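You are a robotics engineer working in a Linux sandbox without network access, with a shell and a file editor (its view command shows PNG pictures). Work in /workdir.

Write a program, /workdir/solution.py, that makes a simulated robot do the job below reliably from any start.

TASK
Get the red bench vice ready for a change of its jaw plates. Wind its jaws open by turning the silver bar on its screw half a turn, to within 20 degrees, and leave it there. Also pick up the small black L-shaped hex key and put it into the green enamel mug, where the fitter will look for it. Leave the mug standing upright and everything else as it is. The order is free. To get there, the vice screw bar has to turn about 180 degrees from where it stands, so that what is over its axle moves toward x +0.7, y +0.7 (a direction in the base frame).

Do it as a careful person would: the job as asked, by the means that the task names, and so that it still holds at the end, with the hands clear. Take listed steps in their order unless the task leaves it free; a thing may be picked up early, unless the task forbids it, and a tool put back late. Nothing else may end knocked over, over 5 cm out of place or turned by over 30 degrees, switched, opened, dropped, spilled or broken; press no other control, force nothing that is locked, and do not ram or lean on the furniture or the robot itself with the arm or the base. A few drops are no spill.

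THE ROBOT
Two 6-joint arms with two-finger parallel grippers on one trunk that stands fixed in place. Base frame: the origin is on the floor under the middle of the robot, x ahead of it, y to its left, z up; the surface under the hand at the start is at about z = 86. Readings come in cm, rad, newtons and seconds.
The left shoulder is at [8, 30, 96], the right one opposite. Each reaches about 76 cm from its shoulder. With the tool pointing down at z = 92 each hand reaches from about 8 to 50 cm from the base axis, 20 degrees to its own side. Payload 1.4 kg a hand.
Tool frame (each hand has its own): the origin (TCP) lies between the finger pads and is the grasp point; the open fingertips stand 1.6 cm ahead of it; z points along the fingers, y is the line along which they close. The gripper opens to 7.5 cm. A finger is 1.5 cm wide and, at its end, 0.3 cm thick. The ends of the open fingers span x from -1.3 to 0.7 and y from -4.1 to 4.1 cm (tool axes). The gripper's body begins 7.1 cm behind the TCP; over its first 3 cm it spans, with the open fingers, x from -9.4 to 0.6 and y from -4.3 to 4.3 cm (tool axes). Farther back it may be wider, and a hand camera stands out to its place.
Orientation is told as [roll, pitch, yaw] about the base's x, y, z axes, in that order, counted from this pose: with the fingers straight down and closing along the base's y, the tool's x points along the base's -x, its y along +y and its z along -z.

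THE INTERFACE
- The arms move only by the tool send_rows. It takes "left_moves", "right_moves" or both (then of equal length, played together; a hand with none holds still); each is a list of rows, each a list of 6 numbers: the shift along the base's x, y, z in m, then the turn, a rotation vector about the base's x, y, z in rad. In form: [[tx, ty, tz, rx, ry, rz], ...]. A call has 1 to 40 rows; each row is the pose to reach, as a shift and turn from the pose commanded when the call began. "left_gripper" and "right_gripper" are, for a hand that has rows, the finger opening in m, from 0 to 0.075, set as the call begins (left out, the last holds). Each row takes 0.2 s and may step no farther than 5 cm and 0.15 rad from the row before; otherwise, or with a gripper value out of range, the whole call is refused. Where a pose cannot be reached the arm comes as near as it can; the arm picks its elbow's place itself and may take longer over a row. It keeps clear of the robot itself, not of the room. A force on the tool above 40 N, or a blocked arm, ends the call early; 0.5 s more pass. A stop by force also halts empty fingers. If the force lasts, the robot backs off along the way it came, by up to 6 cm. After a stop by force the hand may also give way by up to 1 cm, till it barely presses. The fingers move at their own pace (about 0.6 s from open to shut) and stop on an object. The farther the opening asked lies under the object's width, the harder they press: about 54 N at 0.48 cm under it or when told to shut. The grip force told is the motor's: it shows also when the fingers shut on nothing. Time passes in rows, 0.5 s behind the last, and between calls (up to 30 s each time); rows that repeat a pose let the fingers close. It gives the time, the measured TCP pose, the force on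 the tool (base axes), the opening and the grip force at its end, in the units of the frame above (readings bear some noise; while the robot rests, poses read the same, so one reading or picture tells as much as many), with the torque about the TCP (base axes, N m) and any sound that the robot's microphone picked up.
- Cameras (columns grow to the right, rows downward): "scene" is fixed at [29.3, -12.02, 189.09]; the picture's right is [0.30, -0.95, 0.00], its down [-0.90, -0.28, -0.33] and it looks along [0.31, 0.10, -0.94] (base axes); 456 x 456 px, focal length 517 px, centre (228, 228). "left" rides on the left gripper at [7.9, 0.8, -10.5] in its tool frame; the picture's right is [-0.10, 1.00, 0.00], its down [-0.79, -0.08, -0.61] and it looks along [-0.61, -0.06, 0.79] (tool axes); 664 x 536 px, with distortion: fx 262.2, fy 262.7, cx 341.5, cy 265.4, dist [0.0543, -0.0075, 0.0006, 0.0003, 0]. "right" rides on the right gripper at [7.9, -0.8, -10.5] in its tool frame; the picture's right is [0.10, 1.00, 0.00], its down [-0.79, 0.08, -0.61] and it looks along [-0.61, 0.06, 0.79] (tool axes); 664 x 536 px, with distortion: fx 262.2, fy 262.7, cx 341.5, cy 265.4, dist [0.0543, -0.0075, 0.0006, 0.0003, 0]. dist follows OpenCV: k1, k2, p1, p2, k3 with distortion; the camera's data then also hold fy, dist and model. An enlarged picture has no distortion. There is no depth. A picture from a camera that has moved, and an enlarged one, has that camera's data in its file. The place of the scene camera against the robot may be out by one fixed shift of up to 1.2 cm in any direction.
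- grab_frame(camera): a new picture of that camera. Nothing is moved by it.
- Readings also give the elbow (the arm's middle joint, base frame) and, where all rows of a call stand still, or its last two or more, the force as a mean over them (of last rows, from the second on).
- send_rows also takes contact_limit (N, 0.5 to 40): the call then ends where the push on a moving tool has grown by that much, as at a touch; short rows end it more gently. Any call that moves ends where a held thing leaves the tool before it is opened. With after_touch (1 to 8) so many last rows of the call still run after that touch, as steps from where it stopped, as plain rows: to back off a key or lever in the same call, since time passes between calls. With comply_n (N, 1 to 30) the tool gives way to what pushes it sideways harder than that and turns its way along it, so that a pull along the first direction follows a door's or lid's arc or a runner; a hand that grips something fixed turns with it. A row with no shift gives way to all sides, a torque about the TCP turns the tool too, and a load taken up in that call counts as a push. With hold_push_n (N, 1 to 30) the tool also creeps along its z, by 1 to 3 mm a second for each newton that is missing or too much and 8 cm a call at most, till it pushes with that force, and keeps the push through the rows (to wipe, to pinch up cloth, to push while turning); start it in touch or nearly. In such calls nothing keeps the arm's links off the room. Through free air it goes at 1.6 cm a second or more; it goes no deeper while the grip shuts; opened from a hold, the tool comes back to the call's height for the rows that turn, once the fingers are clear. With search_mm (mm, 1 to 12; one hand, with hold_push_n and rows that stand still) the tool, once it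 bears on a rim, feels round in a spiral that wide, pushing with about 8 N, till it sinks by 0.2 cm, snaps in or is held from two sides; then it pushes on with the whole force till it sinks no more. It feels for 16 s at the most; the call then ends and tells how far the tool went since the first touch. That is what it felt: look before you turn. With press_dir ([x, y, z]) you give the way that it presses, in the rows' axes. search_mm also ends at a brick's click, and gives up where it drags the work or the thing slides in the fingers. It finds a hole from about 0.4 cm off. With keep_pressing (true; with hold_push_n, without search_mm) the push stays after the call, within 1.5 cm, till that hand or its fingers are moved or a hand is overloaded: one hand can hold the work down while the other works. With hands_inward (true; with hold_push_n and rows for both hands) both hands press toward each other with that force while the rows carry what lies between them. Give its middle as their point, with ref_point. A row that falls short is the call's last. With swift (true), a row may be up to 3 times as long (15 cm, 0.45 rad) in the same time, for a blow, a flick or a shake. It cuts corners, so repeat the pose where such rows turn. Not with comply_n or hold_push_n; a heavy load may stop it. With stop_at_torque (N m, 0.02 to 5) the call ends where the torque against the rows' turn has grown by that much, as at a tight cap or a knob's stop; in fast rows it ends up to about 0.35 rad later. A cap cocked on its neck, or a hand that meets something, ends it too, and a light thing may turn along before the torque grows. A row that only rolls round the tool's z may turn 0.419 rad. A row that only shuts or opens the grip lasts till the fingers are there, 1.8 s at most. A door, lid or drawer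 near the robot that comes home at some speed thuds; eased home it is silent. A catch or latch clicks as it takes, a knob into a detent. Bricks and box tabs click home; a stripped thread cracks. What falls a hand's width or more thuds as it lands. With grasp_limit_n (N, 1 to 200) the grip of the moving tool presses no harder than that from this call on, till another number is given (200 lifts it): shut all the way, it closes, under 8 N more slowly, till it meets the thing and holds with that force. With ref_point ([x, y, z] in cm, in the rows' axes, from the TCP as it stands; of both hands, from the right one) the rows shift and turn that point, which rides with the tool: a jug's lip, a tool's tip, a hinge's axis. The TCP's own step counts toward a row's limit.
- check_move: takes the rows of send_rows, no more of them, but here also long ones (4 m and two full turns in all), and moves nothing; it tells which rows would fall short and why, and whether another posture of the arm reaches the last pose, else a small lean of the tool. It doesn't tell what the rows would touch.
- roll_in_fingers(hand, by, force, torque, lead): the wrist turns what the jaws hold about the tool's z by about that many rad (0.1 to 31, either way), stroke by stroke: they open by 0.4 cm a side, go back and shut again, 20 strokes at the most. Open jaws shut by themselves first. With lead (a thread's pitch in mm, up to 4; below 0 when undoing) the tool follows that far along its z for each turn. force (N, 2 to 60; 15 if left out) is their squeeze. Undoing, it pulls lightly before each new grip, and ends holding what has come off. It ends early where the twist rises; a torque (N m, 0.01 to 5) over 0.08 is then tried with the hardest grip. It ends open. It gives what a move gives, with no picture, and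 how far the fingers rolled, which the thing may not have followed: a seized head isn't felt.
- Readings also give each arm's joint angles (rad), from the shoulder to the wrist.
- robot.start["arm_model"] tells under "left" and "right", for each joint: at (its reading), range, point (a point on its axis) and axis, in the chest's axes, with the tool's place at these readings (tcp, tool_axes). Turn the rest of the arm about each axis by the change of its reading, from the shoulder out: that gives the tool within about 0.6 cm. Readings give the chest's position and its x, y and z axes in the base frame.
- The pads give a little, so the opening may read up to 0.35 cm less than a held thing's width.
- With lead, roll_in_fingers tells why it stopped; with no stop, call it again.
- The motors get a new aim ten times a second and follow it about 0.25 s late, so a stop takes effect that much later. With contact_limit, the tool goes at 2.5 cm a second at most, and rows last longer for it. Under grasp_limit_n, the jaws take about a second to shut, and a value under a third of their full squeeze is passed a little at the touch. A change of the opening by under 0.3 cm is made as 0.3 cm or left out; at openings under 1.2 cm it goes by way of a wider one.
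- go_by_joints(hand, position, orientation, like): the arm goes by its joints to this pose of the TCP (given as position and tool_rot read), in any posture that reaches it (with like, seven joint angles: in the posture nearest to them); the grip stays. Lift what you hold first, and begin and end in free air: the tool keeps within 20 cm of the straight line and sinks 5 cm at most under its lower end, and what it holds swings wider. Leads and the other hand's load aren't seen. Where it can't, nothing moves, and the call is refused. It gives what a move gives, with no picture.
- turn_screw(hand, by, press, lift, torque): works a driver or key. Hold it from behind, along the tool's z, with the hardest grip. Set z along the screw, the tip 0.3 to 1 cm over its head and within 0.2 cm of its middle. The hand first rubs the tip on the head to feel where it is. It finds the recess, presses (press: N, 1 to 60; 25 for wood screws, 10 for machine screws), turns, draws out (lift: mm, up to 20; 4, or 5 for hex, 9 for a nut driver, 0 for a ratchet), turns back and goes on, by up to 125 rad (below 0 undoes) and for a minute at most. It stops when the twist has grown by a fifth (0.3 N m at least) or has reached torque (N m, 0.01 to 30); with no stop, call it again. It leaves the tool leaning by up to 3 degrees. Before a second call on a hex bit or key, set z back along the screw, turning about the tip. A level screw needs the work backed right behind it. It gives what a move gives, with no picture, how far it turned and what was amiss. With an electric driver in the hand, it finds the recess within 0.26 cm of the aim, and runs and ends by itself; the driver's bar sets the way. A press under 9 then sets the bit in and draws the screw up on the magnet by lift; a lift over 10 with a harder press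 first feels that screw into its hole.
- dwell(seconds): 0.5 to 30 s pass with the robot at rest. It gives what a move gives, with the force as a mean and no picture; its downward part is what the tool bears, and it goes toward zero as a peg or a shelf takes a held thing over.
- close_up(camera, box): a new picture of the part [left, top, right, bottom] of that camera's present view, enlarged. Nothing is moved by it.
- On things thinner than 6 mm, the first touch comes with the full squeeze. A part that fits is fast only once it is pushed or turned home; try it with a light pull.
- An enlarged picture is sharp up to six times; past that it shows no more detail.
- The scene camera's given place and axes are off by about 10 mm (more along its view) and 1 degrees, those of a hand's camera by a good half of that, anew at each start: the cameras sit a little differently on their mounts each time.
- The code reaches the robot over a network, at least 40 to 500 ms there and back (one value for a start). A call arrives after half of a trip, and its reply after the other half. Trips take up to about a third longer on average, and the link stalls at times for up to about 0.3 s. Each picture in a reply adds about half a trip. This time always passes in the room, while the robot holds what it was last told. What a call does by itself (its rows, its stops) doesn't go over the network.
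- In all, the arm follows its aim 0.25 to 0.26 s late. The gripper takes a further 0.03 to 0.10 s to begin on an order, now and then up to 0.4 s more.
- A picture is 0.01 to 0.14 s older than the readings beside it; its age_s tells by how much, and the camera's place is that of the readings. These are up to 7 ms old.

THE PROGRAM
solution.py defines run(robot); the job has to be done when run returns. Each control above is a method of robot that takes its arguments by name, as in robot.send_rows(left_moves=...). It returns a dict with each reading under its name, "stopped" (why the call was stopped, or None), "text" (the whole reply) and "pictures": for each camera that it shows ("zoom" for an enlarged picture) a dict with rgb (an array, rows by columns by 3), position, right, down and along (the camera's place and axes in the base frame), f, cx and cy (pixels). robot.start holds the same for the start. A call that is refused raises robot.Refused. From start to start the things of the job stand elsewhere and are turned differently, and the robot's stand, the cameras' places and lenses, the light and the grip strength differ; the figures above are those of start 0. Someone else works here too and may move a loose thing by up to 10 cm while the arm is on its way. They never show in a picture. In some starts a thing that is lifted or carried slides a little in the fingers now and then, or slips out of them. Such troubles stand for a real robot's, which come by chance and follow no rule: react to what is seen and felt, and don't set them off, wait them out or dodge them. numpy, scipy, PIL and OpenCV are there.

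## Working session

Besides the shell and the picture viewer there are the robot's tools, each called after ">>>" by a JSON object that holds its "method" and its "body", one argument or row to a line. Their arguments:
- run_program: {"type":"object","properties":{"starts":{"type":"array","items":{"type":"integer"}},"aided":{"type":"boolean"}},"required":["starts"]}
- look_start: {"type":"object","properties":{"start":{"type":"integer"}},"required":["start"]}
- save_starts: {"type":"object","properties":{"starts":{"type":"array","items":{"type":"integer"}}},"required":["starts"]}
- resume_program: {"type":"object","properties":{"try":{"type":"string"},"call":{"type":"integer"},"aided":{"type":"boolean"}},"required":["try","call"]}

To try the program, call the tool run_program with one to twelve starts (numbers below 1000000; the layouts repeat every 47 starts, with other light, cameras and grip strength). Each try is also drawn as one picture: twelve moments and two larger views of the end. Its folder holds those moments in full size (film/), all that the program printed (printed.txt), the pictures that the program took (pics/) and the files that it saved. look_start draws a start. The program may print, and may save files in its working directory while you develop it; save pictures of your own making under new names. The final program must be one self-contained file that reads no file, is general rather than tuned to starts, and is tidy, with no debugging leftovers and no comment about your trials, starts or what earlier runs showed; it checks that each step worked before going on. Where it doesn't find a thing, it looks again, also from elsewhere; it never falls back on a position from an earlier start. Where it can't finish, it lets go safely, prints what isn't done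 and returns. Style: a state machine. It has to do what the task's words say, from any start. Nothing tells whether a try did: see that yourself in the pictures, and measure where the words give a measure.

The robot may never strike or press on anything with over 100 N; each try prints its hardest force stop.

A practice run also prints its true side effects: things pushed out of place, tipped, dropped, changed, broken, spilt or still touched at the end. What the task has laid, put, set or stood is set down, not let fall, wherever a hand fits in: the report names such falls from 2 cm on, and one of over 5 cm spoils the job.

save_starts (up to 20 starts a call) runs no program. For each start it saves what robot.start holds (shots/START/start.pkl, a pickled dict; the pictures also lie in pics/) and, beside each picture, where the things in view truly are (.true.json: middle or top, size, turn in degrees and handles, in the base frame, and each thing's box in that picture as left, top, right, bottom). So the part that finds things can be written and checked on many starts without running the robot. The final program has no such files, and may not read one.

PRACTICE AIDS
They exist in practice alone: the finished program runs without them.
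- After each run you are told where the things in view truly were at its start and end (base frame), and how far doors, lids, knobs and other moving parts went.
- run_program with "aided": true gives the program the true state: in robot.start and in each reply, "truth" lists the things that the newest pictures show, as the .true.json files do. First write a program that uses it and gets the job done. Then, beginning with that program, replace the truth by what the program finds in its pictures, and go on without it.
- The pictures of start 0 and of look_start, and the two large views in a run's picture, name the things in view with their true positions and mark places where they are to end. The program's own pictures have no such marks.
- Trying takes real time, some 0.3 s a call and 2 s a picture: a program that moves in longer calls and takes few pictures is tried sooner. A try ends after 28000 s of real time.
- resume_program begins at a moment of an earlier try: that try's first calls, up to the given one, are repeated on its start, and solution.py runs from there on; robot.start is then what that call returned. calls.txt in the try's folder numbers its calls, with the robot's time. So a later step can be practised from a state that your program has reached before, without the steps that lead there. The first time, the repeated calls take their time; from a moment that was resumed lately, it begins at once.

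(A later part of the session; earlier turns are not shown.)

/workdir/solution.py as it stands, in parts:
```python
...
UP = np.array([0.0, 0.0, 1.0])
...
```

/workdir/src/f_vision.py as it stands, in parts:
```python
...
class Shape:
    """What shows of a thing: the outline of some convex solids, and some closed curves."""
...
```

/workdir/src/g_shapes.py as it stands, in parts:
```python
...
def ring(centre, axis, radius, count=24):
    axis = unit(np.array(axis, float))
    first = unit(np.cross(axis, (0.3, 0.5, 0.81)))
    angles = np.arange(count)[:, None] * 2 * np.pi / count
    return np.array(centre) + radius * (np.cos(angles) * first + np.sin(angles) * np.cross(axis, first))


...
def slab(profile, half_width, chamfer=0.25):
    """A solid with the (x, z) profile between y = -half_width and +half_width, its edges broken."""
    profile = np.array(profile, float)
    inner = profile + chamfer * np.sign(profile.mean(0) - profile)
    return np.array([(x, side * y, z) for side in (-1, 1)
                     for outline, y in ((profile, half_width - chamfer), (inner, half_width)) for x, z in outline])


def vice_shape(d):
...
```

```bash
cd /workdir && cat src/c_world.py src/d_barplan.py src/e_keyplan.py
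```

```text
# ------------------------------------------------------------------ the things

BENCH_Z = 86.0
# The vice's frame: origin in the middle of the bar, x along the screw into the bench, z up.
BAR_HEIGHT, BAR_HALF, BAR_RADIUS, HUB_RADIUS = 4.6, 8.3, 0.5, 1.45
BENCH_EDGE = 6.1
VICE_BOXES = [((5.0, -7.2, 3.5), (10.3, 7.2, 7.4)), ((3.4, -4.0, -4.6), (11.4, 4.0, 7.4)),
              ((2.4, -4.0, -4.6), (11.4, 4.0, 5.0)), ((1.6, -4.0, -4.6), (19.3, 4.0, 2.7)),
              ((6.6, -8.6, -4.6), (19.3, 8.6, -2.6))]
MUG_OUTER, MUG_INNER, MUG_HEIGHT, MUG_FLOOR, MUG_HANDLE = 4.35, 4.0, 8.0, 0.4, 7.5
DISC_RADIUS, DISC_HEIGHT = 2.8, 1.4
# The key's frame: origin in its corner, the long leg along -x, the short leg along +y.
KEY_LONG, KEY_SHORT, KEY_RADIUS, KEY_BEND = 9.2, 3.35, 0.27, 0.8
ROBOT_PLATE = ((-12.0, -38.0, 0.0), (13.0, 38.0, 92.5))


def box_distance(points, low, high):
    low, high = np.array(low), np.array(high)
    d = np.abs(points - (low + high) / 2) - (high - low) / 2
    return np.linalg.norm(np.maximum(d, 0), axis=-1) + np.minimum(d.max(-1), 0)


def post_distance(points, centre, radius, top, inner=None):
    """Distance to an upright cylinder, or to a tube if its inner radius is given."""
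    r = np.linalg.norm(points[..., :2] - centre[:2], axis=-1)
    side = r - radius if inner is None else np.maximum(r - radius, inner - r)
    above = points[..., 2] - top
    return np.hypot(np.maximum(side, 0), np.maximum(above, 0)) + np.minimum(np.maximum(side, above), 0)


@dataclass
class World:
    """Where the things are believed to be."""
    vice: Pose = None
    mug: np.ndarray = None                        # the middle of its foot
    handle: float = None                          # the direction of the mug's handle
    disc: np.ndarray = None                       # the middle of the top of the disc under the key
    key: Pose = None
    clutter: list = field(default_factory=list)   # (centre, radius, top) of other things
    other_arm: tuple = None

    def support_distance(self, points):
        """Distance from the points to the bench or the disc."""
        d = box_distance(self.vice.local(points), (BENCH_EDGE, -200, -90), (90, 200, -BAR_HEIGHT))
        if self.disc is not None:
            d = np.minimum(d, post_distance(points, self.disc, DISC_RADIUS, self.disc[2]))
        return d

    def distance(self, points, bar=True, supports=True):
        """Distance from the points to the nearest thing; the supports are the bench and the disc."""
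        d = [box_distance(points, *ROBOT_PLATE)]
        if self.vice is None:
            d.append(points[..., 2] - BENCH_Z - BAR_HEIGHT - 7.4)
        else:
            local = self.vice.local(points)
            d += [box_distance(local, *box) for box in VICE_BOXES]
            if bar:
                d.append(np.hypot(np.maximum(np.abs(local[..., 0]) - 1.0, 0),
                                  np.maximum(np.hypot(local[..., 1], local[..., 2]) - BAR_HALF, 0)))
            if supports:
                d.append(self.support_distance(points))
        if self.mug is not None:
            top = self.mug[2] + MUG_HEIGHT
            d.append(post_distance(points, self.mug, MUG_OUTER, top, MUG_INNER))
            if self.handle is None:
                d.append(post_distance(points, self.mug, MUG_HANDLE, top - 0.8, MUG_OUTER))
            else:
                d.append(post_distance(points, self.mug + turn(2, self.handle)[:, 0] * 6.0, 1.6, top - 0.8))
        d += [post_distance(points, *thing) for thing in self.clutter]
        if self.other_arm is not None:
            d += [np.linalg.norm(points - c, axis=-1) - r - 2 for c, r in zip(*self.other_arm)]
        return np.min(d, axis=0)

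    def clearance(self, hand, q, opening, fingers=True, **which):
        centres, radii = arm_balls(hand, q, opening, fingers)
        return (self.distance(centres, **which) - radii).min(-1)


def plan_transfer(world, hand, start, goal, opening, load=None):
    """A path of joint angles between two postures, arched up at the shoulder as far as needed."""
    t = np.linspace(0, 1, 41)[:, None]
    best, best_score = None, -np.inf
    for late in (0.0, 0.2):
        blend = np.clip((t - late) / (1 - 2 * late), 0, 1)
        arch = np.minimum(np.minimum(t, 1 - t) / (late or 0.3), 1)
        for lift in (0.0, 0.08, 0.16, 0.25, 0.35, 0.5, 0.7):
            qs = start + (goal - start) * blend
            qs[:, 1:2] = np.maximum(qs[:, 1:2] - lift * arch, JOINT_LOW[1] + 0.3)
            room = world.clearance(hand, qs, opening)
            if load is not None:
                room = np.minimum(room, world.distance(forward(hand, qs)[0].apply(load)).min(-1))
            wanted = np.minimum(3.5, np.minimum(room[0] + 15 * t[:, 0], room[-1] + 15 * (1 - t[:, 0])))
            score = min((room - wanted).min(), 0) - lift - late
            if score > best_score:
                best, best_score, tightest = qs, score, room.min() - min(room[0], room[-1], 1.0)
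    if tightest < -0.3:
        raise Trouble("no free way for the %s arm" % hand)
    return best


# ------------------------------------------------------------------ planning for the bar

PUSH_RADIUS, PUSH_DEPTH, STAND_OFF = 6.4, 1.5, -5.0


def bar_direction(angle):
    """Where an arm of the bar points in the vice's frame: 0 is right as seen from the front, opening counts up."""
    angle = np.asarray(angle, float)
    return np.stack([0 * angle, -np.cos(angle), np.sin(angle)], -1)


def pushing_poses(vice, R, angles, gap=0.0, depth=PUSH_DEPTH):
    """Tool poses in which the straight edge of the shut fingers trails an arm of the bar by the gap.

    The fingertips reach through the plane in which the bar turns by the depth.
    """
    along, ahead = bar_direction(angles) @ vice.R.T, bar_direction(np.asarray(angles) + np.pi / 2) @ vice.R.T
    normal = unit(np.cross(R[:, 2], along))
    offset = (BAR_RADIUS + 0.55 * np.abs(normal @ R[:, 1])) / np.abs((normal * ahead).sum(-1)) + gap
    edge = vice.p + PUSH_RADIUS * along - offset[..., None] * ahead
    p = edge - R @ np.array([TIP_HALF, 0, TIP_Z - depth / (R[:, 2] @ vice.R[:, 0])])
    return Pose(p, np.broadcast_to(R, p.shape + (3,)))


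def plan_push(world, hands, first, last):
    """The hand and the tool's orientation that suit a push between two angles best."""
    angles = np.linspace(first, last, 7)
    lead = world.vice.R @ bar_direction((first + last) / 2 + np.sign(last - first) * np.pi / 2)
    options = []
    for yaw, pitch in zip(*grid(rad(np.arange(-40, 41, 10)), rad(np.arange(0, 41, 10)))):
        z = (turn(2, world.vice.yaw + yaw) @ turn(1, pitch))[:, 0]
        y = unit(np.cross(z, lead))
        R = np.stack([np.cross(y, z), y, z], -1)
        for hand in hands:
            q, slack = inverse(hand, pushing_poses(world.vice, R, angles))
            q_out, slack_out = inverse(hand, pushing_poses(world.vice, R, angles[[0, -1]], 2.0, STAND_OFF))
            slack = min(slack.min(), slack_out.min())
            centres, radii = arm_balls(hand, q, 0.0, fingers=False)
            local = world.vice.local(centres)
            off_bar = np.linalg.norm(np.cross(local, bar_direction(angles)[:, None]), axis=-1) - radii - HUB_RADIUS
            room = min(off_bar.min(), world.clearance(hand, np.vstack([q, q_out]), 0.0, bar=False).min() + 1.5)
            if slack > 0.05 and room > 1.0:
                folded = max(q_out[:, 2].max() - 2.4, 0)
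                cost = abs(yaw) + abs(pitch - rad(15)) + 3 * max(0.3 - slack, 0) + folded + 0.3 * max(2 - room, 0)
                options.append((cost, hand, R))
    if not options:
        raise Trouble("the bar is out of reach")
    return min(options, key=lambda option: option[0])[1:]


# ------------------------------------------------------------------ planning for the key

KEY_POINTS = np.array([(-x, 0, 0) for x in np.linspace(KEY_LONG, 0.6, 7)]
                      + [(0, y, 0) for y in np.linspace(0.6, KEY_SHORT, 3)])
# Where the key may be gripped: the point, and the leg's direction there.
GRIPS = [((-8.4, 0, 0), (1, 0, 0)), ((-1.7, 0, 0), (-1, 0, 0)), ((0, 2.1, 0), (0, -1, 0)), ((-4.6, 0, 0), (1, 0, 0)),
         ((-6.5, 0, 0), (1, 0, 0)), ((-3.2, 0, 0), (1, 0, 0))]
GRIP_OPENING, FULL_BITE = 2.0, 0.8


@dataclass
class Grasp:
    hand: str
    tool: Pose
    held: Pose      # the key in the tool's frame
    cost: float
    bite: float     # how far the fingertips reach past the key's axis
    info: tuple = ()


def tip_corners(opening):
    return np.array([(x, side * (opening / 2 + t), z) for side in (-1, 1)
                     for x, t, z in ((TIP_HALF, TIP_THICK, TIP_Z), (-TIP_HALF, TIP_THICK, TIP_Z),
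                                     (TIP_HALF, 0, TIP_Z), (-TIP_HALF, 0, TIP_Z),
                                     (-TIP_HALF - FINGER_SLANT, 0.4, TIP_Z - 1), (TIP_HALF, 0.4, TIP_Z - 1),
                                     (-TIP_HALF - 2 * FINGER_SLANT, 0.55, TIP_Z - 2))])


def grasps_of(world, key, hands=HANDS, grips=GRIPS):
    """The reachable ways to take the key, the surest first."""
    tilt, lean, side = grid(rad(np.arange(-60, 61, 10)), rad(np.arange(-67.5, 68, 7.5)), [-1, 1])
    found = []
    for number, (point, direction) in enumerate(grips):
        leg = key.R @ np.array(direction, float)
        level = unit(np.cross(UP, leg))
        y = np.cos(tilt)[:, None] * level + np.sin(tilt)[:, None] * np.cross(leg, level)
        down = np.cross(y, leg)
        z = np.cos(lean)[:, None] * down + np.sin(lean)[:, None] * leg
        y = y * side[:, None]
        R = np.stack([np.cross(y, z), y, z], -1)
        tips = Pose(key.p + key.R @ point - R @ (0, 0, TIP_Z), R).shifted(-down * (TIP_HALF * np.abs(np.sin(lean)))[:, None])
        bite = np.zeros(len(R))
        for depth in np.arange(0.05, FULL_BITE + 0.01, 0.05):
            corners = tips.shifted(down * depth).apply(np.vstack([tip_corners(GRIP_OPENING), tip_corners(0.5)]))
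            free = world.support_distance(corners).min(-1) > -0.01
            bite = np.where(free & (bite > depth - 0.06), depth, bite)
        tool = tips.shifted(down * bite[:, None])
        for hand in hands:
            q, slack = inverse(hand, tool)
            slack = np.minimum(slack, inverse(hand, tool.shifted(UP * 3 - z * 2))[1])
            ok = np.flatnonzero((slack > 0.06) & (bite > 0.04))
            room = world.clearance(hand, q[ok], GRIP_OPENING, fingers=False)
            fingers = finger_balls(GRIP_OPENING)
            room = np.minimum(room, 1.0 + (world.distance(tool[ok].apply(fingers[:, :3]), supports=False) - fingers[:, 3]).min(-1))
            cost = (np.abs(tilt[ok]) * 2 + np.abs(lean[ok]) * 0.5 + 2.0 * (FULL_BITE - bite[ok])
                    + 5 * np.maximum(0.2 - slack[ok], 0) + 0.7 * np.maximum(2.5 - room, 0))
            found += [Grasp(hand, tool[i], tool[i].inverse() @ key, c, bite[i], (number, round(np.degrees(tilt[i])), round(np.degrees(lean[i])), side[i], round(r, 1)))
                      for i, c, r in zip(ok, cost, room) if r > 1.0]
    return sorted(found, key=lambda grasp: grasp.cost)


PLACING_TURNS = (lambda pitch, swing, roll: turn(1, pitch) @ turn(0, swing) @ turn(2, roll))(
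    *grid(rad(np.arange(80, 181, 5)), rad(np.arange(-45, 46, 15)), rad(np.arange(-110, 111, 10))))


def plan_placing(world, hand, held):
    """The tool's pose that sets the held key deepest and safest into the mug, and its cost."""
    toward = world.mug - ARM_AXIS[hand]
    R = turn(2, np.arctan2(toward[1], toward[0])) @ PLACING_TURNS
    R = R[np.abs((R @ held.R[:, 0])[:, 2]) > np.cos(rad(55))]
    points = held.apply(KEY_POINTS) @ np.swapaxes(R, 1, 2)
    height = points[..., 2] - points[..., 2].min(1, keepdims=True)
    best = (np.inf, None, None)
    for lift in np.arange(0.0, 5.6, 0.5):
        if best[0] < lift:
            break
        inside = (height + lift + MUG_FLOOR + KEY_RADIUS < MUG_HEIGHT + 0.5)[..., None]
        middle = (np.where(inside, points, np.inf).min(1) + np.where(inside, points, -np.inf).max(1)) / 2
        play = MUG_INNER - KEY_RADIUS - (np.linalg.norm((points - middle[:, None])[..., :2], axis=-1) * inside[..., 0]).max(1)
        middle[:, 2] = points[..., 2].min(1) - lift - MUG_FLOOR - KEY_RADIUS
        tool = Pose(world.mug - middle, R)
        q, slack = inverse(hand, tool)
        slack = np.minimum(slack, inverse(hand, tool.shifted(UP * (MUG_HEIGHT + 1.5 - lift)))[1])
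        ok = np.flatnonzero((slack > 0.04) & (play > 0.6))
        if len(ok):
            room = np.minimum(world.clearance(hand, q[ok], 1.5, fingers=False) - 0.7, world.clearance(hand, q[ok], 1.5))
            cost = lift + np.maximum(1.8 - play[ok], 0) + 5 * np.maximum(0.15 - slack[ok], 0) + 1.5 * np.maximum(1.0 - room, 0)
            cost[room < 0.2] = np.inf
            if cost.min() < best[0]:
                i = cost.argmin()
                best = (cost[i], tool[ok[i]], (lift, round(play[ok[i]], 1), round(room[i], 1), round(slack[ok[i]], 2), np.degrees([q[ok[i], 1:4].sum(), q[ok[i], 4], q[ok[i], 5]]).round().tolist()))
    return best


def plan_pick(world, hands=HANDS):
    """The best grasp from which the key can go straight into the mug."""
    best, known = (np.inf, None, None), {}
    for grasp in grasps_of(world, world.key, hands):
        if grasp.cost > best[0]:
            break
        kind = (grasp.hand, grasp.info[0], *np.round(grasp.held.R[:, 0], 2))
        if kind not in known:
            known[kind] = plan_placing(world, grasp.hand, grasp.held)
        if grasp.cost + known[kind][0] < best[0]:
            best = (grasp.cost + known[kind][0], grasp, known[kind])
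    return best
```

```bash
cd /workdir && cat src/f_vision.py src/g_shapes.py dev/S.py dev/aid.py
```

```text
# ------------------------------------------------------------------ fitting outlines to pictures

DIRECTIONS = 24


@dataclass
class View:
    """A picture, its camera (axes: right, down, along) and where it shows the room rather than the robot."""
    rgb: np.ndarray
    pose: Pose
    focal: np.ndarray
    centre: np.ndarray
    seen: np.ndarray
    distortion: tuple = (0.0, 0.0)

    @classmethod
    def of(cls, picture):
        axes = np.stack([picture[name] for name in ("right", "down", "along")], -1).astype(float)
        rgb = np.asarray(picture["rgb"], np.float32)
        return cls(rgb, Pose(np.array(picture["position"], float), Rotation.from_matrix(axes).as_matrix()),
                   np.array([picture["f"], picture.get("fy", picture["f"])], float),
                   np.array([picture["cx"], picture["cy"]], float) - 0.5,
                   np.ones(rgb.shape[:2], np.uint8), tuple(picture.get("dist", (0.0, 0.0))[:2]))

    @property
    def size(self):
        return np.array(self.seen.shape[::-1])

    def project(self, points):
        local = self.pose.local(points)
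        xy = local[..., :2] / np.maximum(local[..., 2:], 0.5)
        r2 = np.minimum((xy ** 2).sum(-1, keepdims=True), 4)
        return xy * (1 + self.distortion[0] * r2 + self.distortion[1] * r2 ** 2) * self.focal + self.centre

    def ray(self, pixels):
        xy = (pixels - self.centre) / self.focal
        return np.concatenate([xy, np.ones_like(xy[..., :1])], -1) @ self.pose.R.T

    def at_level(self, pixels, z):
        ray = self.ray(np.asarray(pixels, float))
        return self.pose.p + ray * (z - self.pose.p[2]) / ray[..., 2:]

    def shows(self, pixels):
        x, y = np.moveaxis(np.clip(np.round(pixels), -1, self.size).astype(int) + 1, -1, 0)
        return np.pad(self.seen, 1)[y, x] > 0

    def hide(self, points):
        """Marks the convex hull of the points as hidden."""
        hull = cv2.convexHull(np.clip(self.project(points), -5000, 5000).astype(np.int32))
        cv2.fillConvexPoly(self.seen, hull, 0)

    def aimed(self, point, half, density, level=False):
        """The part within half cm of the point, at density px/cm, as seen straight at it or straight down."""
        along = -UP if level else unit(point - self.pose.p)
        right = unit(np.cross(self.pose.R[:, 1], along))
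        pose = Pose(self.pose.p, np.stack([right, np.cross(along, right), along], -1))
        local, side = pose.local(point), int(2 * half * density)
        view = View(None, pose, np.full(2, density * local[2]), side / 2 - density * local[:2], None)
        pixels = np.stack(np.meshgrid(np.arange(side), np.arange(side)), -1)
        source = self.project(pose.p + 50 * view.ray(pixels)).astype(np.float32)
        shrink = np.linalg.norm(source[side // 2, side // 2 + 1] - source[side // 2, side // 2])
        rgb = cv2.GaussianBlur(self.rgb, (0, 0), 0.4 * shrink) if shrink > 1.3 else self.rgb
        view.rgb = cv2.remap(rgb, source, None, cv2.INTER_LINEAR, borderMode=cv2.BORDER_REPLICATE)
        view.seen = cv2.remap(self.seen, source, None, cv2.INTER_NEAREST)
        return view


def redness(rgb):
    return np.clip(((rgb[..., 0] - rgb[..., 1:].max(-1)) / (rgb[..., 0] + 12) - 0.2) / 0.35, 0, 1)


def greenness(rgb):
    return np.clip(((rgb[..., 1] - rgb[..., ::2].max(-1)) / (rgb[..., 1] + 12) - 0.04) / 0.25, 0, 1)


def gradients(view, cue, blur):
    """Gradients (x + iy, by channel) that point out of a thing with this cue, in units of a faint edge."""
    if cue == "any":
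        image, faint = np.log(view.rgb + 12), 0.14
    elif cue == "dark":
        image, faint = np.log(view.rgb.mean(-1) + 12), 0.1
    else:
        image, faint = -(redness if cue == "red" else greenness)(view.rgb), 0.2
    image = cv2.GaussianBlur(image, (0, 0), blur).reshape(*view.seen.shape, -1)
    dy, dx = np.gradient(image, axis=(0, 1))
    return (dx + 1j * dy) * (2.5 * np.hypot(blur, 0.8) / faint) * view.seen[..., None]


def agreement(gradient, normal, cue):
    """How well gradients fit an edge with the given normal (x + iy): near 1 for a clear edge, 0 by chance."""
    along = gradient * np.conj(normal)
    power = (np.abs(gradient) ** 2).mean(-1)
    twice = (along ** 2).real.mean(-1) / (power + 1)
    return twice if cue == "any" else (twice + along.real.mean(-1) / np.sqrt(power + 1)) / 2


@dataclass
class Shape:
    """What shows of a thing: the outline of some convex solids, and some closed curves."""
    cue: str
    solids: list
    curves: list = ()
    weight: float = 1.0

    def placed(self, pose):
        return replace(self, solids=[pose.apply(s) for s in self.solids], curves=[pose.apply(c) for c in self.curves])

    def edges(self, view, pose, spacing):
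        """Points on the edges, in the thing's frame, and the outward normals there in the picture."""
        covered = np.zeros(view.seen.shape, np.uint8)
        loops = []
        for solid in self.solids:
            pixels = view.project(pose.apply(solid))
            hull = cv2.convexHull(pixels.astype(np.float32), returnPoints=False)[:, 0]
            cv2.fillConvexPoly(covered, (np.clip(pixels[hull], -2000, 2000) * 8).astype(np.int32), 1, shift=3)
            loops.append((solid[hull], pixels[hull], True))
        loops += [(curve, view.project(pose.apply(curve)), False) for curve in self.curves]
        points, normals = [], []
        for corners, pixels, outline in loops:
            step = (np.roll(pixels, -1, 0) - pixels) @ (1, 1j)
            reached = np.r_[0, np.cumsum(np.abs(step))]
            marks = np.arange(spacing / 2, min(reached[-1], 600 * spacing), spacing)
            i = np.searchsorted(reached, marks) - 1
            part = ((marks - reached[i]) / np.abs(step[i]))[:, None]
            point, normal = corners[i] * (1 - part) + np.roll(corners, -1, 0)[i] * part, -1j * step[i] / np.abs(step[i])
            outside = view.project(pose.apply(point)) + 1.8 * np.stack([normal.real, normal.imag], -1)
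            keep = ~(replace(view, seen=covered).shows(outside) & outline)
            points.append(point[keep])
            normals.append(normal[keep])
        return np.vstack(points), np.concatenate(normals)


@dataclass
class Fit:
    pose: Pose
    quality: np.ndarray     # for each shape: how clearly the edges in view show
    share: np.ndarray       # for each shape: how much of it is in view
    score: float


def search(view, shapes, poses, reach, count, spacing=4.0):
    """Shifts each of the poses by up to reach px across the view; returns the best few distinct results."""
    normals = np.exp(2j * np.pi * np.arange(DIRECTIONS) / DIRECTIONS)
    margin, window, maps = reach + 30, 2 * reach + 1, {}
    for cue in {shape.cue for shape in shapes}:
        gradient = gradients(view, cue, 0.9)
        maps[cue] = [np.pad(agreement(gradient, n, cue).astype(np.float32), 2 * margin) for n in normals]
    found = []
    for pose in poses:
        total = np.zeros((window, window), np.float32)
        for shape in shapes:
            points, normal = shape.edges(view, pose, spacing)
            pixels = np.clip(np.round(view.project(pose.apply(points))), -margin, view.size + margin - 1).astype(int)
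            part = np.zeros_like(total)
            for (x, y), i in zip(pixels + 2 * margin - reach, np.round(np.angle(normal) / (2 * np.pi) * DIRECTIONS)):
                part += maps[shape.cue][int(i)][y:y + window, x:x + window]
            total += part * shape.weight / max(len(points), 1)
        middle = pose.apply(points).mean(0) if len(points) else pose.p
        for _ in range(3):
            _, value, _, (x, y) = cv2.minMaxLoc(total)
            shift = view.pose.R[:, :2] @ (np.array([x, y]) - reach) * view.pose.local(middle)[2] / view.focal[0]
            found.append((value, pose.shifted(shift), view.project(pose.apply(shapes[0].solids[0][[0, -1]]) + shift)))
            cv2.circle(total, (x, y), 4, -1.0, -1)
    best = []
    for value, pose, marks in sorted(found, key=lambda item: -item[0]):
        if len(best) < count and all(np.abs(marks - other).max() > 3 for _, other in best):
            best.append((pose, marks))
    return [pose for pose, _ in best]


@dataclass
class Prior:
    """An expected pose, and how far the thing may be shifted along and turned about the axes of a frame."""
    pose: Pose
    frame: Pose
    spread: np.ndarray

    def offset(self, pose):
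        R = pose.R @ self.pose.R.T
        shift = pose.p + R @ (self.frame.p - self.pose.p) - self.frame.p
        return np.r_[shift @ self.frame.R, spin_of(R) @ self.frame.R]

    def moved(self, offset):
        R = spin(self.frame.R @ offset[3:])
        return Pose(self.frame.p + self.frame.R @ offset[:3] + R @ (self.pose.p - self.frame.p), R @ self.pose.R)

    def samples(self, count):
        draws = np.random.default_rng(0).uniform(-1.6, 1.6, (count, 6)) * self.spread
        return [self.pose] + [self.moved(draw) for draw in draws]


def edge_profiles(view, gradient, shape, pose, offsets):
    """The shape's edge points that are in view, their normals, and the gradients along those normals."""
    points, normal = shape.edges(view, pose, 3.0)
    pixels = view.project(pose.apply(points))
    shown = view.shows(pixels)
    points, normal = points[shown], normal[shown, None]
    at = (pixels[shown] @ (1, 1j))[:, None] + normal * offsets
    profile = np.stack([ndimage.map_coordinates(channel, [at.imag, at.real], order=1)
                        for channel in np.moveaxis(gradient, -1, 0)], -1)
    return points, normal, profile, shown.mean() if len(shown) else 0.0


def refine(views, shapes, prior, pose, reaches=(5, 4, 3, 2.5, 2, 1.5, 1.5)):
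    """Draws the shapes' edges onto the nearest edges in the views, each given with its gradients by cue."""
    offset = prior.offset(pose)
    for reach in reaches:
        offsets = np.arange(-reach - 1, reach + 1.1, 0.5)
        poses = [prior.moved(offset + 1e-4 * row) for row in np.vstack([np.eye(6), np.zeros(6)])]
        A, b = np.diag(prior.spread ** -2.0), -offset / prior.spread ** 2
        for (view, gradient), shape in product(views, shapes):
            points, normal, profile, _ = edge_profiles(view, gradient[shape.cue], shape, poses[-1], offsets)
            if len(points) == 0:
                continue
            slope = (profile * np.conj(normal[..., None])).real
            slope = np.linalg.norm(slope, axis=-1) if shape.cue == "any" else slope[..., 0]
            clear = np.maximum(agreement(profile, normal[..., None], shape.cue), 0)
            peak = (slope[:, 1:-1] >= slope[:, :-2]) & (slope[:, 1:-1] > slope[:, 2:])
            merit = (clear * np.abs(slope) ** 0.3 * np.exp(-(offsets / reach) ** 2))[:, 1:-1] * peak
            rows, i = np.arange(len(points)), merit.argmax(1) + 1
            before, top, after = slope[rows, i - 1], slope[rows, i], slope[rows, i + 1]
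            miss = offsets[i] + np.clip(0.25 * (after - before) / np.maximum(2 * top - before - after, 1e-6), -0.3, 0.3)
            weight = clear[rows, i] * peak[rows, i - 1] / (1 + (2 * miss / reach) ** 2) * shape.weight * 60 / max(len(points), 40)
            pixels = np.array([view.project(p.apply(points)) @ (1, 1j) for p in poses])
            J = ((pixels[:-1] - pixels[-1]) * np.conj(normal[:, 0])).real / 1e-4
            A += (J * weight) @ J.T
            b += J @ (weight * miss)
        offset = offset + np.linalg.solve(A, b)
    pose = prior.moved(offset)
    quality, share = np.zeros((2, len(shapes)))
    for (view, gradient), (i, shape) in product(views, enumerate(shapes)):
        _, normal, profile, shown = edge_profiles(view, gradient[shape.cue], shape, pose, np.array([-0.7, 0, 0.7]))
        if shown:
            quality[i] += shown * agreement(profile, normal[..., None], shape.cue).max(1).mean()
            share[i] += shown
    quality, share = quality / np.maximum(share, 1e-6), share / len(views)
    score = np.average(quality * np.sqrt(share), weights=[shape.weight for shape in shapes])
    return Fit(pose, quality, share, score - 0.006 * np.sum((offset / prior.spread) ** 2))


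def prepared(view, shapes):
    return view, {cue: gradients(view, cue, 0.8) for cue in {shape.cue for shape in shapes}}


def locate(view, shapes, prior, half, density, reach, guesses=40, level=False):
    """Finds the shapes, which lie within half cm of the prior's frame, up to reach cm from where expected."""
    middle = prior.frame.p
    poses = prior.samples(guesses)
    if not level:
        along = unit(middle - view.pose.p)
        shifts = [prior.frame.R @ prior.offset(pose)[:3] for pose in poses]
        poses = [pose.shifted(along * (shift @ along) - shift) for pose, shift in zip(poses, shifts)]
    starts = search(view.aimed(middle, half + reach, density, level), shapes, poses, int(reach * density), 6)
    fine = [prepared(view.aimed(middle, half + reach, 1.8 * density, level), shapes)]
    return max((refine(fine, shapes, prior, start) for start in starts), key=lambda fit: fit.score)


# ------------------------------------------------------------------ what the things look like


def ring(centre, axis, radius, count=24):
    axis = unit(np.array(axis, float))
    first = unit(np.cross(axis, (0.3, 0.5, 0.81)))
    angles = np.arange(count)[:, None] * 2 * np.pi / count
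    return np.array(centre) + radius * (np.cos(angles) * first + np.sin(angles) * np.cross(axis, first))


def rod(start, end, radius, count=12):
    axis = np.subtract(end, start)
    return np.vstack([ring(start, axis, radius, count), ring(end, axis, radius, count)])


def slab(profile, half_width, chamfer=0.25):
    """A solid with the (x, z) profile between y = -half_width and +half_width, its edges broken."""
    profile = np.array(profile, float)
    inner = profile + chamfer * np.sign(profile.mean(0) - profile)
    return np.array([(x, side * y, z) for side in (-1, 1)
                     for outline, y in ((profile, half_width - chamfer), (inner, half_width)) for x, z in outline])


def vice_shape(d):
    return Shape("red", [
        np.vstack([ring((x, y, z), UP, d[0], 16) for x in (d[1], d[2]) for y in (-d[3], d[3]) for z in (-4.6, d[4])]),
        slab([(d[5], d[6]), (d[5], d[7]), (d[8], d[9]), (7.0, d[9]), (7.0, d[6])], d[10]),
        slab([(d[11], d[12]), (d[11], d[13]), (d[14], d[13]), (d[14], d[12])], d[15]),
        slab([(7.5, -3.5), (7.5, d[9]), (d[16], d[9]), (d[17], d[18]), (d[17], -3.5)], d[19]),
        slab([(7.5, -3.5), (7.5, d[20]), (d[21], d[20]), (d[21], -3.5)], d[22]),
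    ])


VICE_DIMENSIONS = [1.5, 8.1, 17.7, 7.1, -3.4, 1.6, -2.6, 2.4, 4.2, 7.4, 3.8, 5.1, 4.6, 7.4, 10.2, 7.1, 11.2, 13.5, 2.4, 3.8, 2.4, 18.9, 4.0]
VICE = vice_shape(VICE_DIMENSIONS)
HUB = Shape("any", [rod((-1.3, 0, 0), (1.5, 0, 0), HUB_RADIUS, 20)], weight=0.3)


def bar_shape(angle, ends=(-1, 1)):
    """The bar outside its hub, with the knobs at its ends."""
    solids = []
    for along in np.multiply.outer(ends, bar_direction(angle)):
        solids.append(rod(along * HUB_RADIUS, along * 7.3, BAR_RADIUS))
        solids.append(np.vstack([rod(along * 7.2, along * 7.8, 0.66), ring(along * BAR_HALF, along, 0.2, 6)]))
    return Shape("any", solids, weight=0.7)


KEY_LINE = np.array([(-KEY_LONG, 0, 0), (-KEY_BEND, 0, 0), (-0.4, 0.11, 0), (-0.11, 0.4, 0), (0, KEY_BEND, 0), (0, KEY_SHORT, 0)])
KEY = Shape("dark", [rod(a, b, KEY_RADIUS, 8) for a, b in zip(KEY_LINE, KEY_LINE[1:])])
DISC = Shape("any", [rod((0, 0, -DISC_HEIGHT), (0, 0, -0.1), DISC_RADIUS, 32)], [ring((0, 0, 0), UP, DISC_RADIUS - 0.1, 32)])
MUG_BODY = Shape("green", [np.vstack([ring((0, 0, z), UP, r, 32) for z, r in ((0, 3.7), (0.6, 4.25), (7.7, 4.25))])])
MUG_RIM = Shape("any", [], [ring((0, 0, MUG_HEIGHT - 0.1), UP, r, 32) for r in (MUG_INNER, MUG_OUTER)])

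FINGER_PROFILE = [(TIP_Z, 0.3), (0.0, 0.6), (-2.5, 1.2), (-7.1, 2.3)]     # its thickness along its length


def finger_solid(opening, side, back=-7.1):
    return np.array([(x, side * (opening / 2 + t), z) for z, thick in FINGER_PROFILE if z >= back for t in (0, thick)
                     for x in (TIP_HALF, -TIP_HALF - FINGER_SLANT * (TIP_Z - z))])


import glob,sys
sys.path.insert(0,'/workdir/dev')
for f in sorted(glob.glob('/workdir/src/[a-y]_*.py'))+['/workdir/dev/aid.py']:
    exec(compile(open(f).read(),f,'exec'))
import pickle
LOG=[]
def truth_key(k):
    K=turn(2,rad(k['yaw']));c=np.array(k['centre']);h=np.array(k['handles'][0]);d=K.T@(h-c)
    if d[0]>0:K=turn(2,rad(k['yaw']+180));d=K.T@(h-c)
    return Pose(h+K@[5.47,0,0],K@turn(0,np.arctan2(-d[2],-d[1]) if abs(d[2])>.15 else (0 if d[1]<0 else np.pi)))
def truth_world(T):
    T={t['name']:t for t in T};w=World()
    b=T['vice screw bar'];w.vice=Pose(np.array(b['centre']),turn(2,np.arctan2(-b['axis'][1],-b['axis'][0])))
    if 'mug' in T:
        w.mug=np.array(T['mug']['top'])-[0,0,.4];w.handle=rad(T['mug']['yaw'])
    if 'hardness sample' in T: w.disc=np.array(T['hardness sample']['centre'])+[0,0,.7]
    if 'hex key' in T:
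        w.key=truth_key(T['hex key'])
    w.clutter=[(w.vice.p+w.vice.R[:,0]*34.6,2,91)]
    return w
def snap(robot,arm,cam,box=None,tag=''):
    r=robot.grab_frame(camera=cam) if box is None else robot.close_up(camera=cam,box=[int(b) for b in box])
    pic=r['pictures'][cam if box is None else 'zoom']
    LOG.append(dict(tag=tag,cam=cam,pic=pic,truth=r.get('truth'),tool=(arm.pose.p,arm.pose.R),opening=arm.opening,hand=arm.hand))
    pickle.dump(LOG,open('log.pkl','wb'))
    return r
def tr(r,n):
    return next((t for t in r.get('truth') or [] if t['name']==n),{})
def park(robot,arms):
    for a in arms.values():
        a.send([a.told.shifted(UP*10)]);a.sweep(np.linspace(a.q,PARKED,20))
np.set_printoptions(precision=2,suppress=True,linewidth=200)
MOVES=[]
_note=Arm.note
_send=Arm.send
def _logged(self,poses,opening=None,**o):
    before=(self.told.p,self.told.R);ok=_send(self,poses,opening,**o)
    MOVES.append(dict(hand=self.hand,before=before,told=(self.told.p,self.told.R),pose=(self.pose.p,self.pose.R),q=self.reply[self.hand+'_joint angles'],force=np.array(self.reply[self.hand+'_force']),ok=ok,n=len(poses),t=self.reply['t'],last=(poses[-2].p,poses[-2].R) if len(poses)>1 else before))
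    pickle.dump(MOVES,open('moves.pkl','wb'))
    return ok
Arm.send=_logged
def px(pic,P):
    d=np.array(P)-pic['position'];w=d@pic['along']
    return np.array([d@pic['right']/w*pic['f']+pic['cx'],d@pic['down']/w*pic['f']+pic['cy']])
def zoom_at(robot,a,cam,pic,P,half,tag):
    H,W=pic['rgb'].shape[:2];hw=half*W/H;c=px(pic,P);c=np.clip(c,[hw+1,half+1],[W-hw-1,H-half-1])
    return snap(robot,a,cam,[c[0]-hw,c[1]-half,c[0]+hw,c[1]+half],tag)
def show(r,tag=''):
    k=tr(r,'hex key');print(' ',tag,k.get('centre'),k.get('yaw'),k.get('foot_top_z'),tr(r,'mug').get('top'))
def draw(view,shapes,pose,scale=1,im=None,col=(0,255,255)):
    if im is None: im=cv2.resize(np.clip(view.rgb[...,::-1]*np.where(view.seen>0,1,.6)[...,None],0,255).astype('u1'),None,fx=scale,fy=scale,interpolation=cv2.INTER_CUBIC)
    for s in shapes:
        P,n=s.edges(view,pose,5/scale)
        for x,y in (view.project(pose.apply(P))+.5)*scale-.5: cv2.circle(im,(int(round(x)),int(round(y))),1,col,-1)
    return im
def label(im,t,row=0):
    cv2.putText(im,t,(3,14+16*row),0,.45,(0,0,0),3);cv2.putText(im,t,(3,14+16*row),0,.45,(0,255,255),1);return im
def entries(pat,tags):
    import glob
    for f in sorted(sum((glob.glob('/workdir/runs/%s/log.pkl'%p) for p in pat.split(',')),[])):
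        L=pickle.load(open(f,'rb'));T=[]
        for e in L[::-1]:T+=e['truth'] or []
        for n,e in enumerate(L):
            if e['tag'] in tags.split(','):
                e['name']=f.split('/')[-2].replace('_start','/')+':%d'%n;e['world']=truth_world(T+(e['truth'] or []));yield e
```

```bash
cd /workdir && python3 - <<'E'
import re
s=open('src/g_shapes.py').read()
a=s.index('def vice_shape(d):');b=s.index('HUB = ')
s=s[:a]+'''VICE = Shape("red", [
    np.vstack([ring((x, y, z), UP, 1.4, 16) for x in (8.0, 17.7) for y in (-7.0, 7.0) for z in (-4.6, -3.9)]),
    slab([(1.9, -2.3), (1.9, 1.8), (3.9, 7.4), (7.0, 7.4), (7.0, -1.8), (3.0, -1.8)], 3.6),
    slab([(5.1, 4.9), (5.1, 7.4), (10.1, 7.4), (10.1, 4.9)], 6.9),
    slab([(7.5, -3.5), (7.5, 7.4), (10.6, 7.4), (13.2, 2.4), (13.2, -3.5)], 3.7),
    slab([(7.5, -3.5), (7.5, 0.5), (18.9, 0.5), (18.9, -3.5)], 4.0),
])
'''+s[b:]
open('src/g_shapes.py','w').write(s)
E
cat dev/v1.py dev/lv.py dev/tile.py dev/lay.py dev/ex3.py; ls shots/0 shots/0/pics; cat shots/0/pics/000_scene.true.json | head -c 2500; cat shots/0/pics/000_scene.json
```

```text
from S import *
from tile import tile
import time
ims=[];data=[]
for e in entries('012*','vice,bar'):
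    v=View.of(e['pic']);w=e['world'];t=time.time()
    mid=w.vice.apply(np.array([[5.,0,1]]))[0];sc=e['cam']=='scene'
    pr=Prior(w.vice,Pose(mid,np.eye(3)),np.r_[1.5,1.5,1.5,rad([1,1,1]) if sc else rad([3.5]*3)])
    sh=[VICE,bar_shape(0),HUB]
    f=locate(v,sh,pr,16,4,4,30)
    o=pr.offset(f.pose);print(e['name'],e['cam'],f.quality,f.share,'%.2f'%f.score,f.pose.p-w.vice.p,np.degrees(o[3:]),'%.1fs'%(time.time()-t))
    if len(ims)<12:ims.append(label(draw(v,sh,f.pose),e['name']))
    data.append((v,pr,f.pose))
pickle.dump([(vars(v)|{'pose':vars(v.pose)},vars(pr.pose),pr.frame.p,pr.spread,vars(p)) for v,pr,p in data],open('/tmp/vice.pkl','wb'))
tile(ims,'dev/t.png',4,456)
import sys,pickle,cv2,numpy as np
sys.path.insert(0,'dev')
from tile import tile
# usage: lv.py cols height tags(comma or all) runs...
cols,H,tags=int(sys.argv[1]),int(sys.argv[2]),sys.argv[3].split(',')
ims=[]
for r in sys.argv[4:]:
    for n,e in enumerate(pickle.load(open(f'runs/{r}/log.pkl','rb'))):
        if tags==['all'] or e['tag'] in tags or str(n) in tags:
            im=np.ascontiguousarray(e['pic']['rgb'][...,::-1]);cv2.putText(im,f"{r} {n} {e['tag']}",(4,20),0,.7,(0,255,255),2);ims.append(im)
tile(ims,'dev/t.png',cols,H)
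import sys,cv2,numpy as np
def tile(files,out,cols,H=None):
    ims=[cv2.imread(f) if isinstance(f,str) else f for f in files]
    if H: ims=[cv2.resize(i,(int(i.shape[1]*H/i.shape[0]),H),interpolation=cv2.INTER_AREA if H<i.shape[0] else cv2.INTER_CUBIC) for i in ims]
    h=max(i.shape[0] for i in ims); w=max(i.shape[1] for i in ims)
    ims=[cv2.copyMakeBorder(i,0,h-i.shape[0],0,w-i.shape[1],0) for i in ims]
    for i,f in zip(ims,files):
        if isinstance(f,str): cv2.putText(i,f.split('/')[-1][:-4],(4,14),0,0.45,(0,255,255),1)
    while len(ims)%cols: ims.append(ims[0]*0)
    cv2.imwrite(out,np.vstack([np.hstack(ims[i:i+cols]) for i in range(0,len(ims),cols)]))
if __name__=='__main__':
    tile(sys.argv[4:],sys.argv[1],int(sys.argv[2]),int(sys.argv[3]) or None)
import json,numpy as np,os
def layout(i):
    T={}
    for j in (i%47,i%47+47,i%47+94):
        if not os.path.exists(f'/workdir/shots/{j}'):continue
        for c in ['scene','left','right']:
            for t in json.load(open(f'/workdir/shots/{j}/pics/000_{c}.true.json'))['things']: T.setdefault(t['name'],t)
    return T
def run(robot):
    arms={h:Arm(robot,h) for h in HANDS}
    for h in HANDS: snap(robot,arms[h],h,tag='start')
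    park(robot,arms)
    r=snap(robot,arms['left'],'scene',tag='parked');TT=robot.start['truth']+r['truth'];w=truth_world(TT);sp=r['pictures']['scene']
    for n,P,h in(('vice',w.vice.p+w.vice.R[:,0]*7,70),('key',w.disc,38),('mug',None if w.mug is None else w.mug+UP*5,45)):
        if P is not None: zoom_at(robot,arms['left'],'scene',sp,P,h,n)
    hand,R=plan_push(w,HANDS,np.pi,np.pi+rad(75));a=arms[hand]
    out=pushing_poses(w.vice,R,np.pi,2.0,-5)
    a.sweep(plan_transfer(w,hand,a.q,inverse(hand,out)[0],0),opening=0);a.settle(out)
    snap(robot,a,hand,tag='bar')
    a.sweep(plan_transfer(w,hand,a.q,PARKED,0))
    if w.mug is None: return
    c,g,p=plan_pick(w)
    if g is None:
        G=grasps_of(w,w.key)
        if not G:return
        g=G[0]
    a=arms[g.hand];hand=g.hand;print(hand,*g.info)
    look=g.tool.shifted(UP*3-g.tool.R[:,2]*2)
    a.sweep(plan_transfer(w,hand,a.q,inverse(hand,look)[0],3),opening=3 if g.info[:2]==(0,0) else 2);a.settle(look)
    r=snap(robot,a,hand,tag='look');zoom_at(robot,a,hand,r['pictures'][hand],w.disc,130,'lookz');show(r,'look')
    a.slide(g.tool,1.0);a.settle(g.tool)
    r=snap(robot,a,hand,tag='at');show(r,'at')
    a.grip(0)
    a.slide(look,1.0);a.settle(look);r=snap(robot,a,hand,tag='lifted');show(r,'lifted %.2f'%a.opening)
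    if p is None or p[1] is None:return
    goal=p[1];over=goal.shifted(UP*(MUG_HEIGHT+1.5-p[2][0]))
    a.sweep(plan_transfer(w,hand,a.q,inverse(hand,over)[0],.5,g.held.apply(KEY_POINTS)));a.settle(over)
    r=snap(robot,a,hand,tag='over');r=zoom_at(robot,a,'scene',sp,w.mug+UP*9,60,'sover');show(r,'over %.2f'%a.opening)
    if a.opening<.2:
        snap(robot,a,'scene',tag='lost');return
    a.slide(goal,1.0)
    r=snap(robot,a,hand,tag='in');show(r,'in')
    a.grip(1.5);a.slide(over)
    a.sweep(plan_transfer(w,hand,a.q,PARKED,1.5));zoom_at(robot,a,'scene',sp,w.mug+UP*5,45,'end')
shots/0:
pics
start.pkl

shots/0/pics:
000_left.json
000_left.png
000_left.true.json
000_right.json
000_right.png
000_right.true.json
000_scene.json
000_scene.png
000_scene.true.json
{"time_s": 0.0, "things": [{"name": "vice screw bar", "centre": [68.6, 9.2, 90.6], "handles": [[68.4, 9.3, 90.6]], "moves": "turns", "axis": [-0.71, 0.71, 0.0], "pivot": [69.7, 8.1, 90.6], "now": 0.0, "shut_open": [0.0, 200.0], "box": [172, 152, 210, 218]}, {"name": "hex key", "centre": [60.7, -12.5, 87.0], "size": [9.5, 3.6, 0.5], "yaw": -51.0, "tilt": 27, "foot_top_z": [85.9, 88.1], "handles": [[59.0, -12.6, 87.7]], "box": [262, 240, 304, 269]}, {"name": "mug", "top": [77.1, -24.7, 86.4], "size": [5.7, 5.7], "yaw": 30.0}, {"name": "shop rag", "centre": [61.9, -36.4, 86.3], "corners": [[71.7, -34.4, 86.2], [59.9, -26.8, 86.1], [52.0, -38.5, 86.1], [63.9, -45.9, 86.1]], "top_z": 87.7, "own_corners": [[52.0, -38.5, 86.1], [52.5, -38.9, 86.3], [52.6, -38.6, 86.4], [52.6, -38.0, 86.6]], "lies_open": 0.27, "box": [349, 237, 449, 335]}, {"name": "hardness sample", "centre": [60.6, -12.5, 86.7], "size": [5.6, 5.6, 1.4], "yaw": -45.0, "tilt": 0, "foot_top_z": [86.0, 87.4], "box": [267, 241, 295, 269]}, {"name": "drills drawer",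 "centre": [72.0, -22.5, 73.1], "handles": [[58.3, -8.8, 74.0]], "moves": "slides", "axis": [-0.71, 0.71, 0.0], "now": 0.0, "shut_open": [0.0, 41.6], "box": [222, 190, 342, 402]}, {"name": "enamel mug", "centre": [78.4, -24.0, 90.0], "size": [11.8, 8.6, 8.0], "yaw": 30.0, "tilt": 0, "foot_top_z": [86.0, 94.0], "handles": [[83.3, -21.2, 91.1]], "box": [338, 158, 389, 219]}, {"name": "vice jaw", "centre": [73.9, 3.9, 93.0], "moves": "slides", "axis": [-0.71, 0.71, 0.0], "now": 0.0, "shut_open": [0.0, 8.0], "box": [191, 123, 280, 197]}, {"name": "clamps drawer", "centre": [26.0, -68.4, 73.1], "handles": [[12.4, -54.8, 74.0]], "moves": "slides", "axis": [-0.71, 0.71, 0.0], "now": 0.0, "shut_open": [0.0, 41.6]}]}{"position": [29.3, -12.02, 189.09], "right": [0.298, -0.9546, 0.0], "down": [-0.9013, -0.2814, -0.3292], "along": [0.3143, 0.0981, -0.9442], "f": 517.4, "cx": 228.0, "cy": 228.0, "age_s": 0.088}
```

```bash
cd /workdir && python3 dev/lv.py 4 480 parked 012_start47 012_start48 012_start49 012_start50 012_start52 012_start55 012_start56 012_start59 012_start60 012_start63 012_start69 012_start76
```

```text
(no output)
```

View /workdir/dev/t.png

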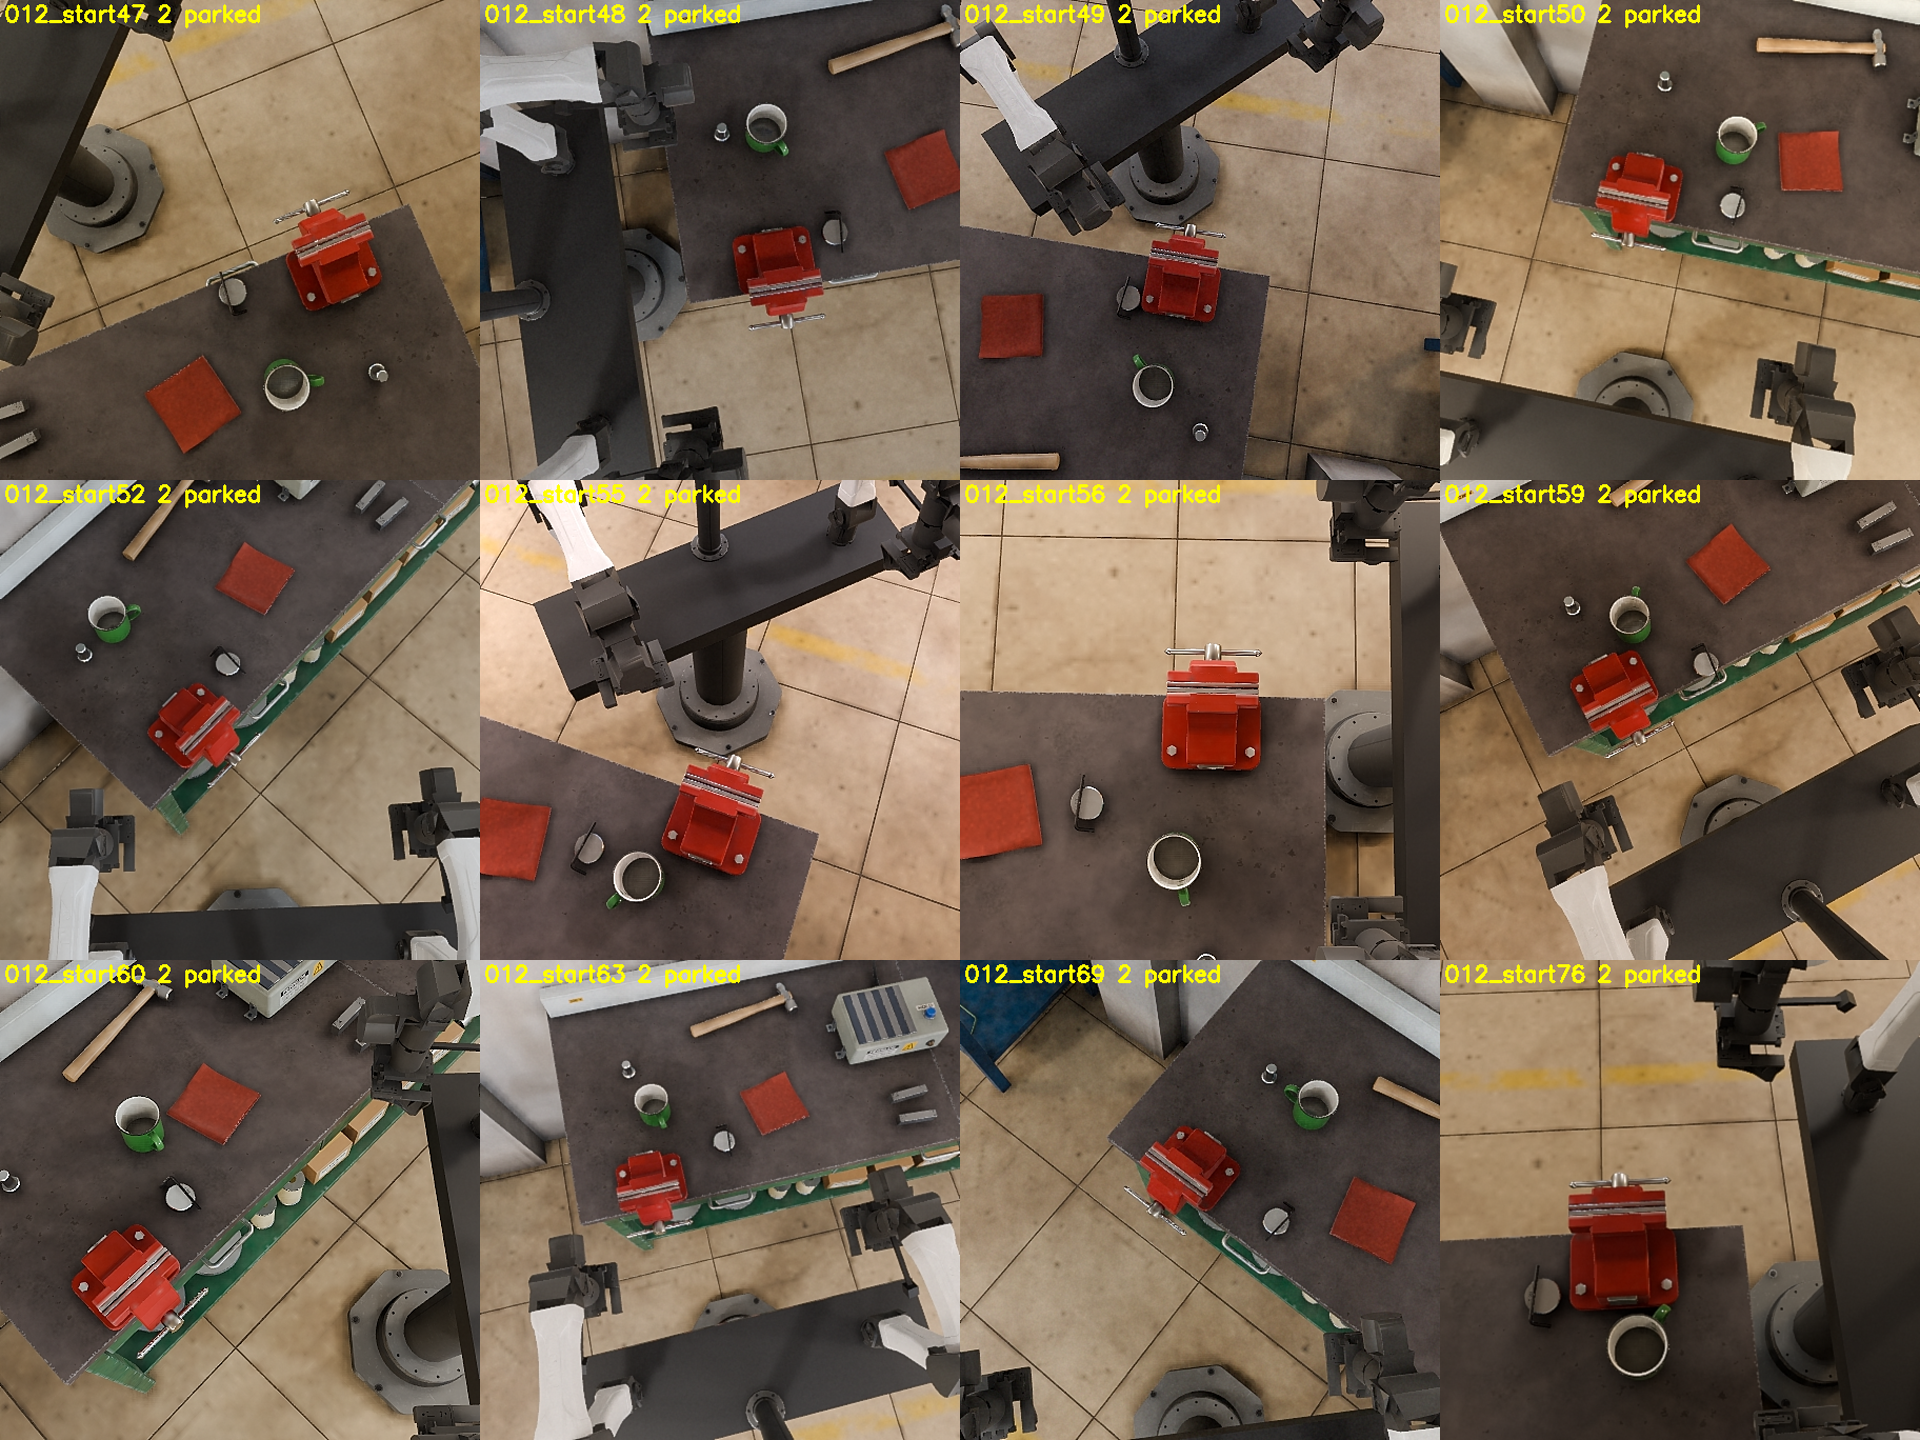

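```bash
cd /workdir && python3 dev/lv.py 4 390 look,at,lifted,over 012_start47 012_start49 012_start50 012_start55 012_start56
```

```text
(no output)
```

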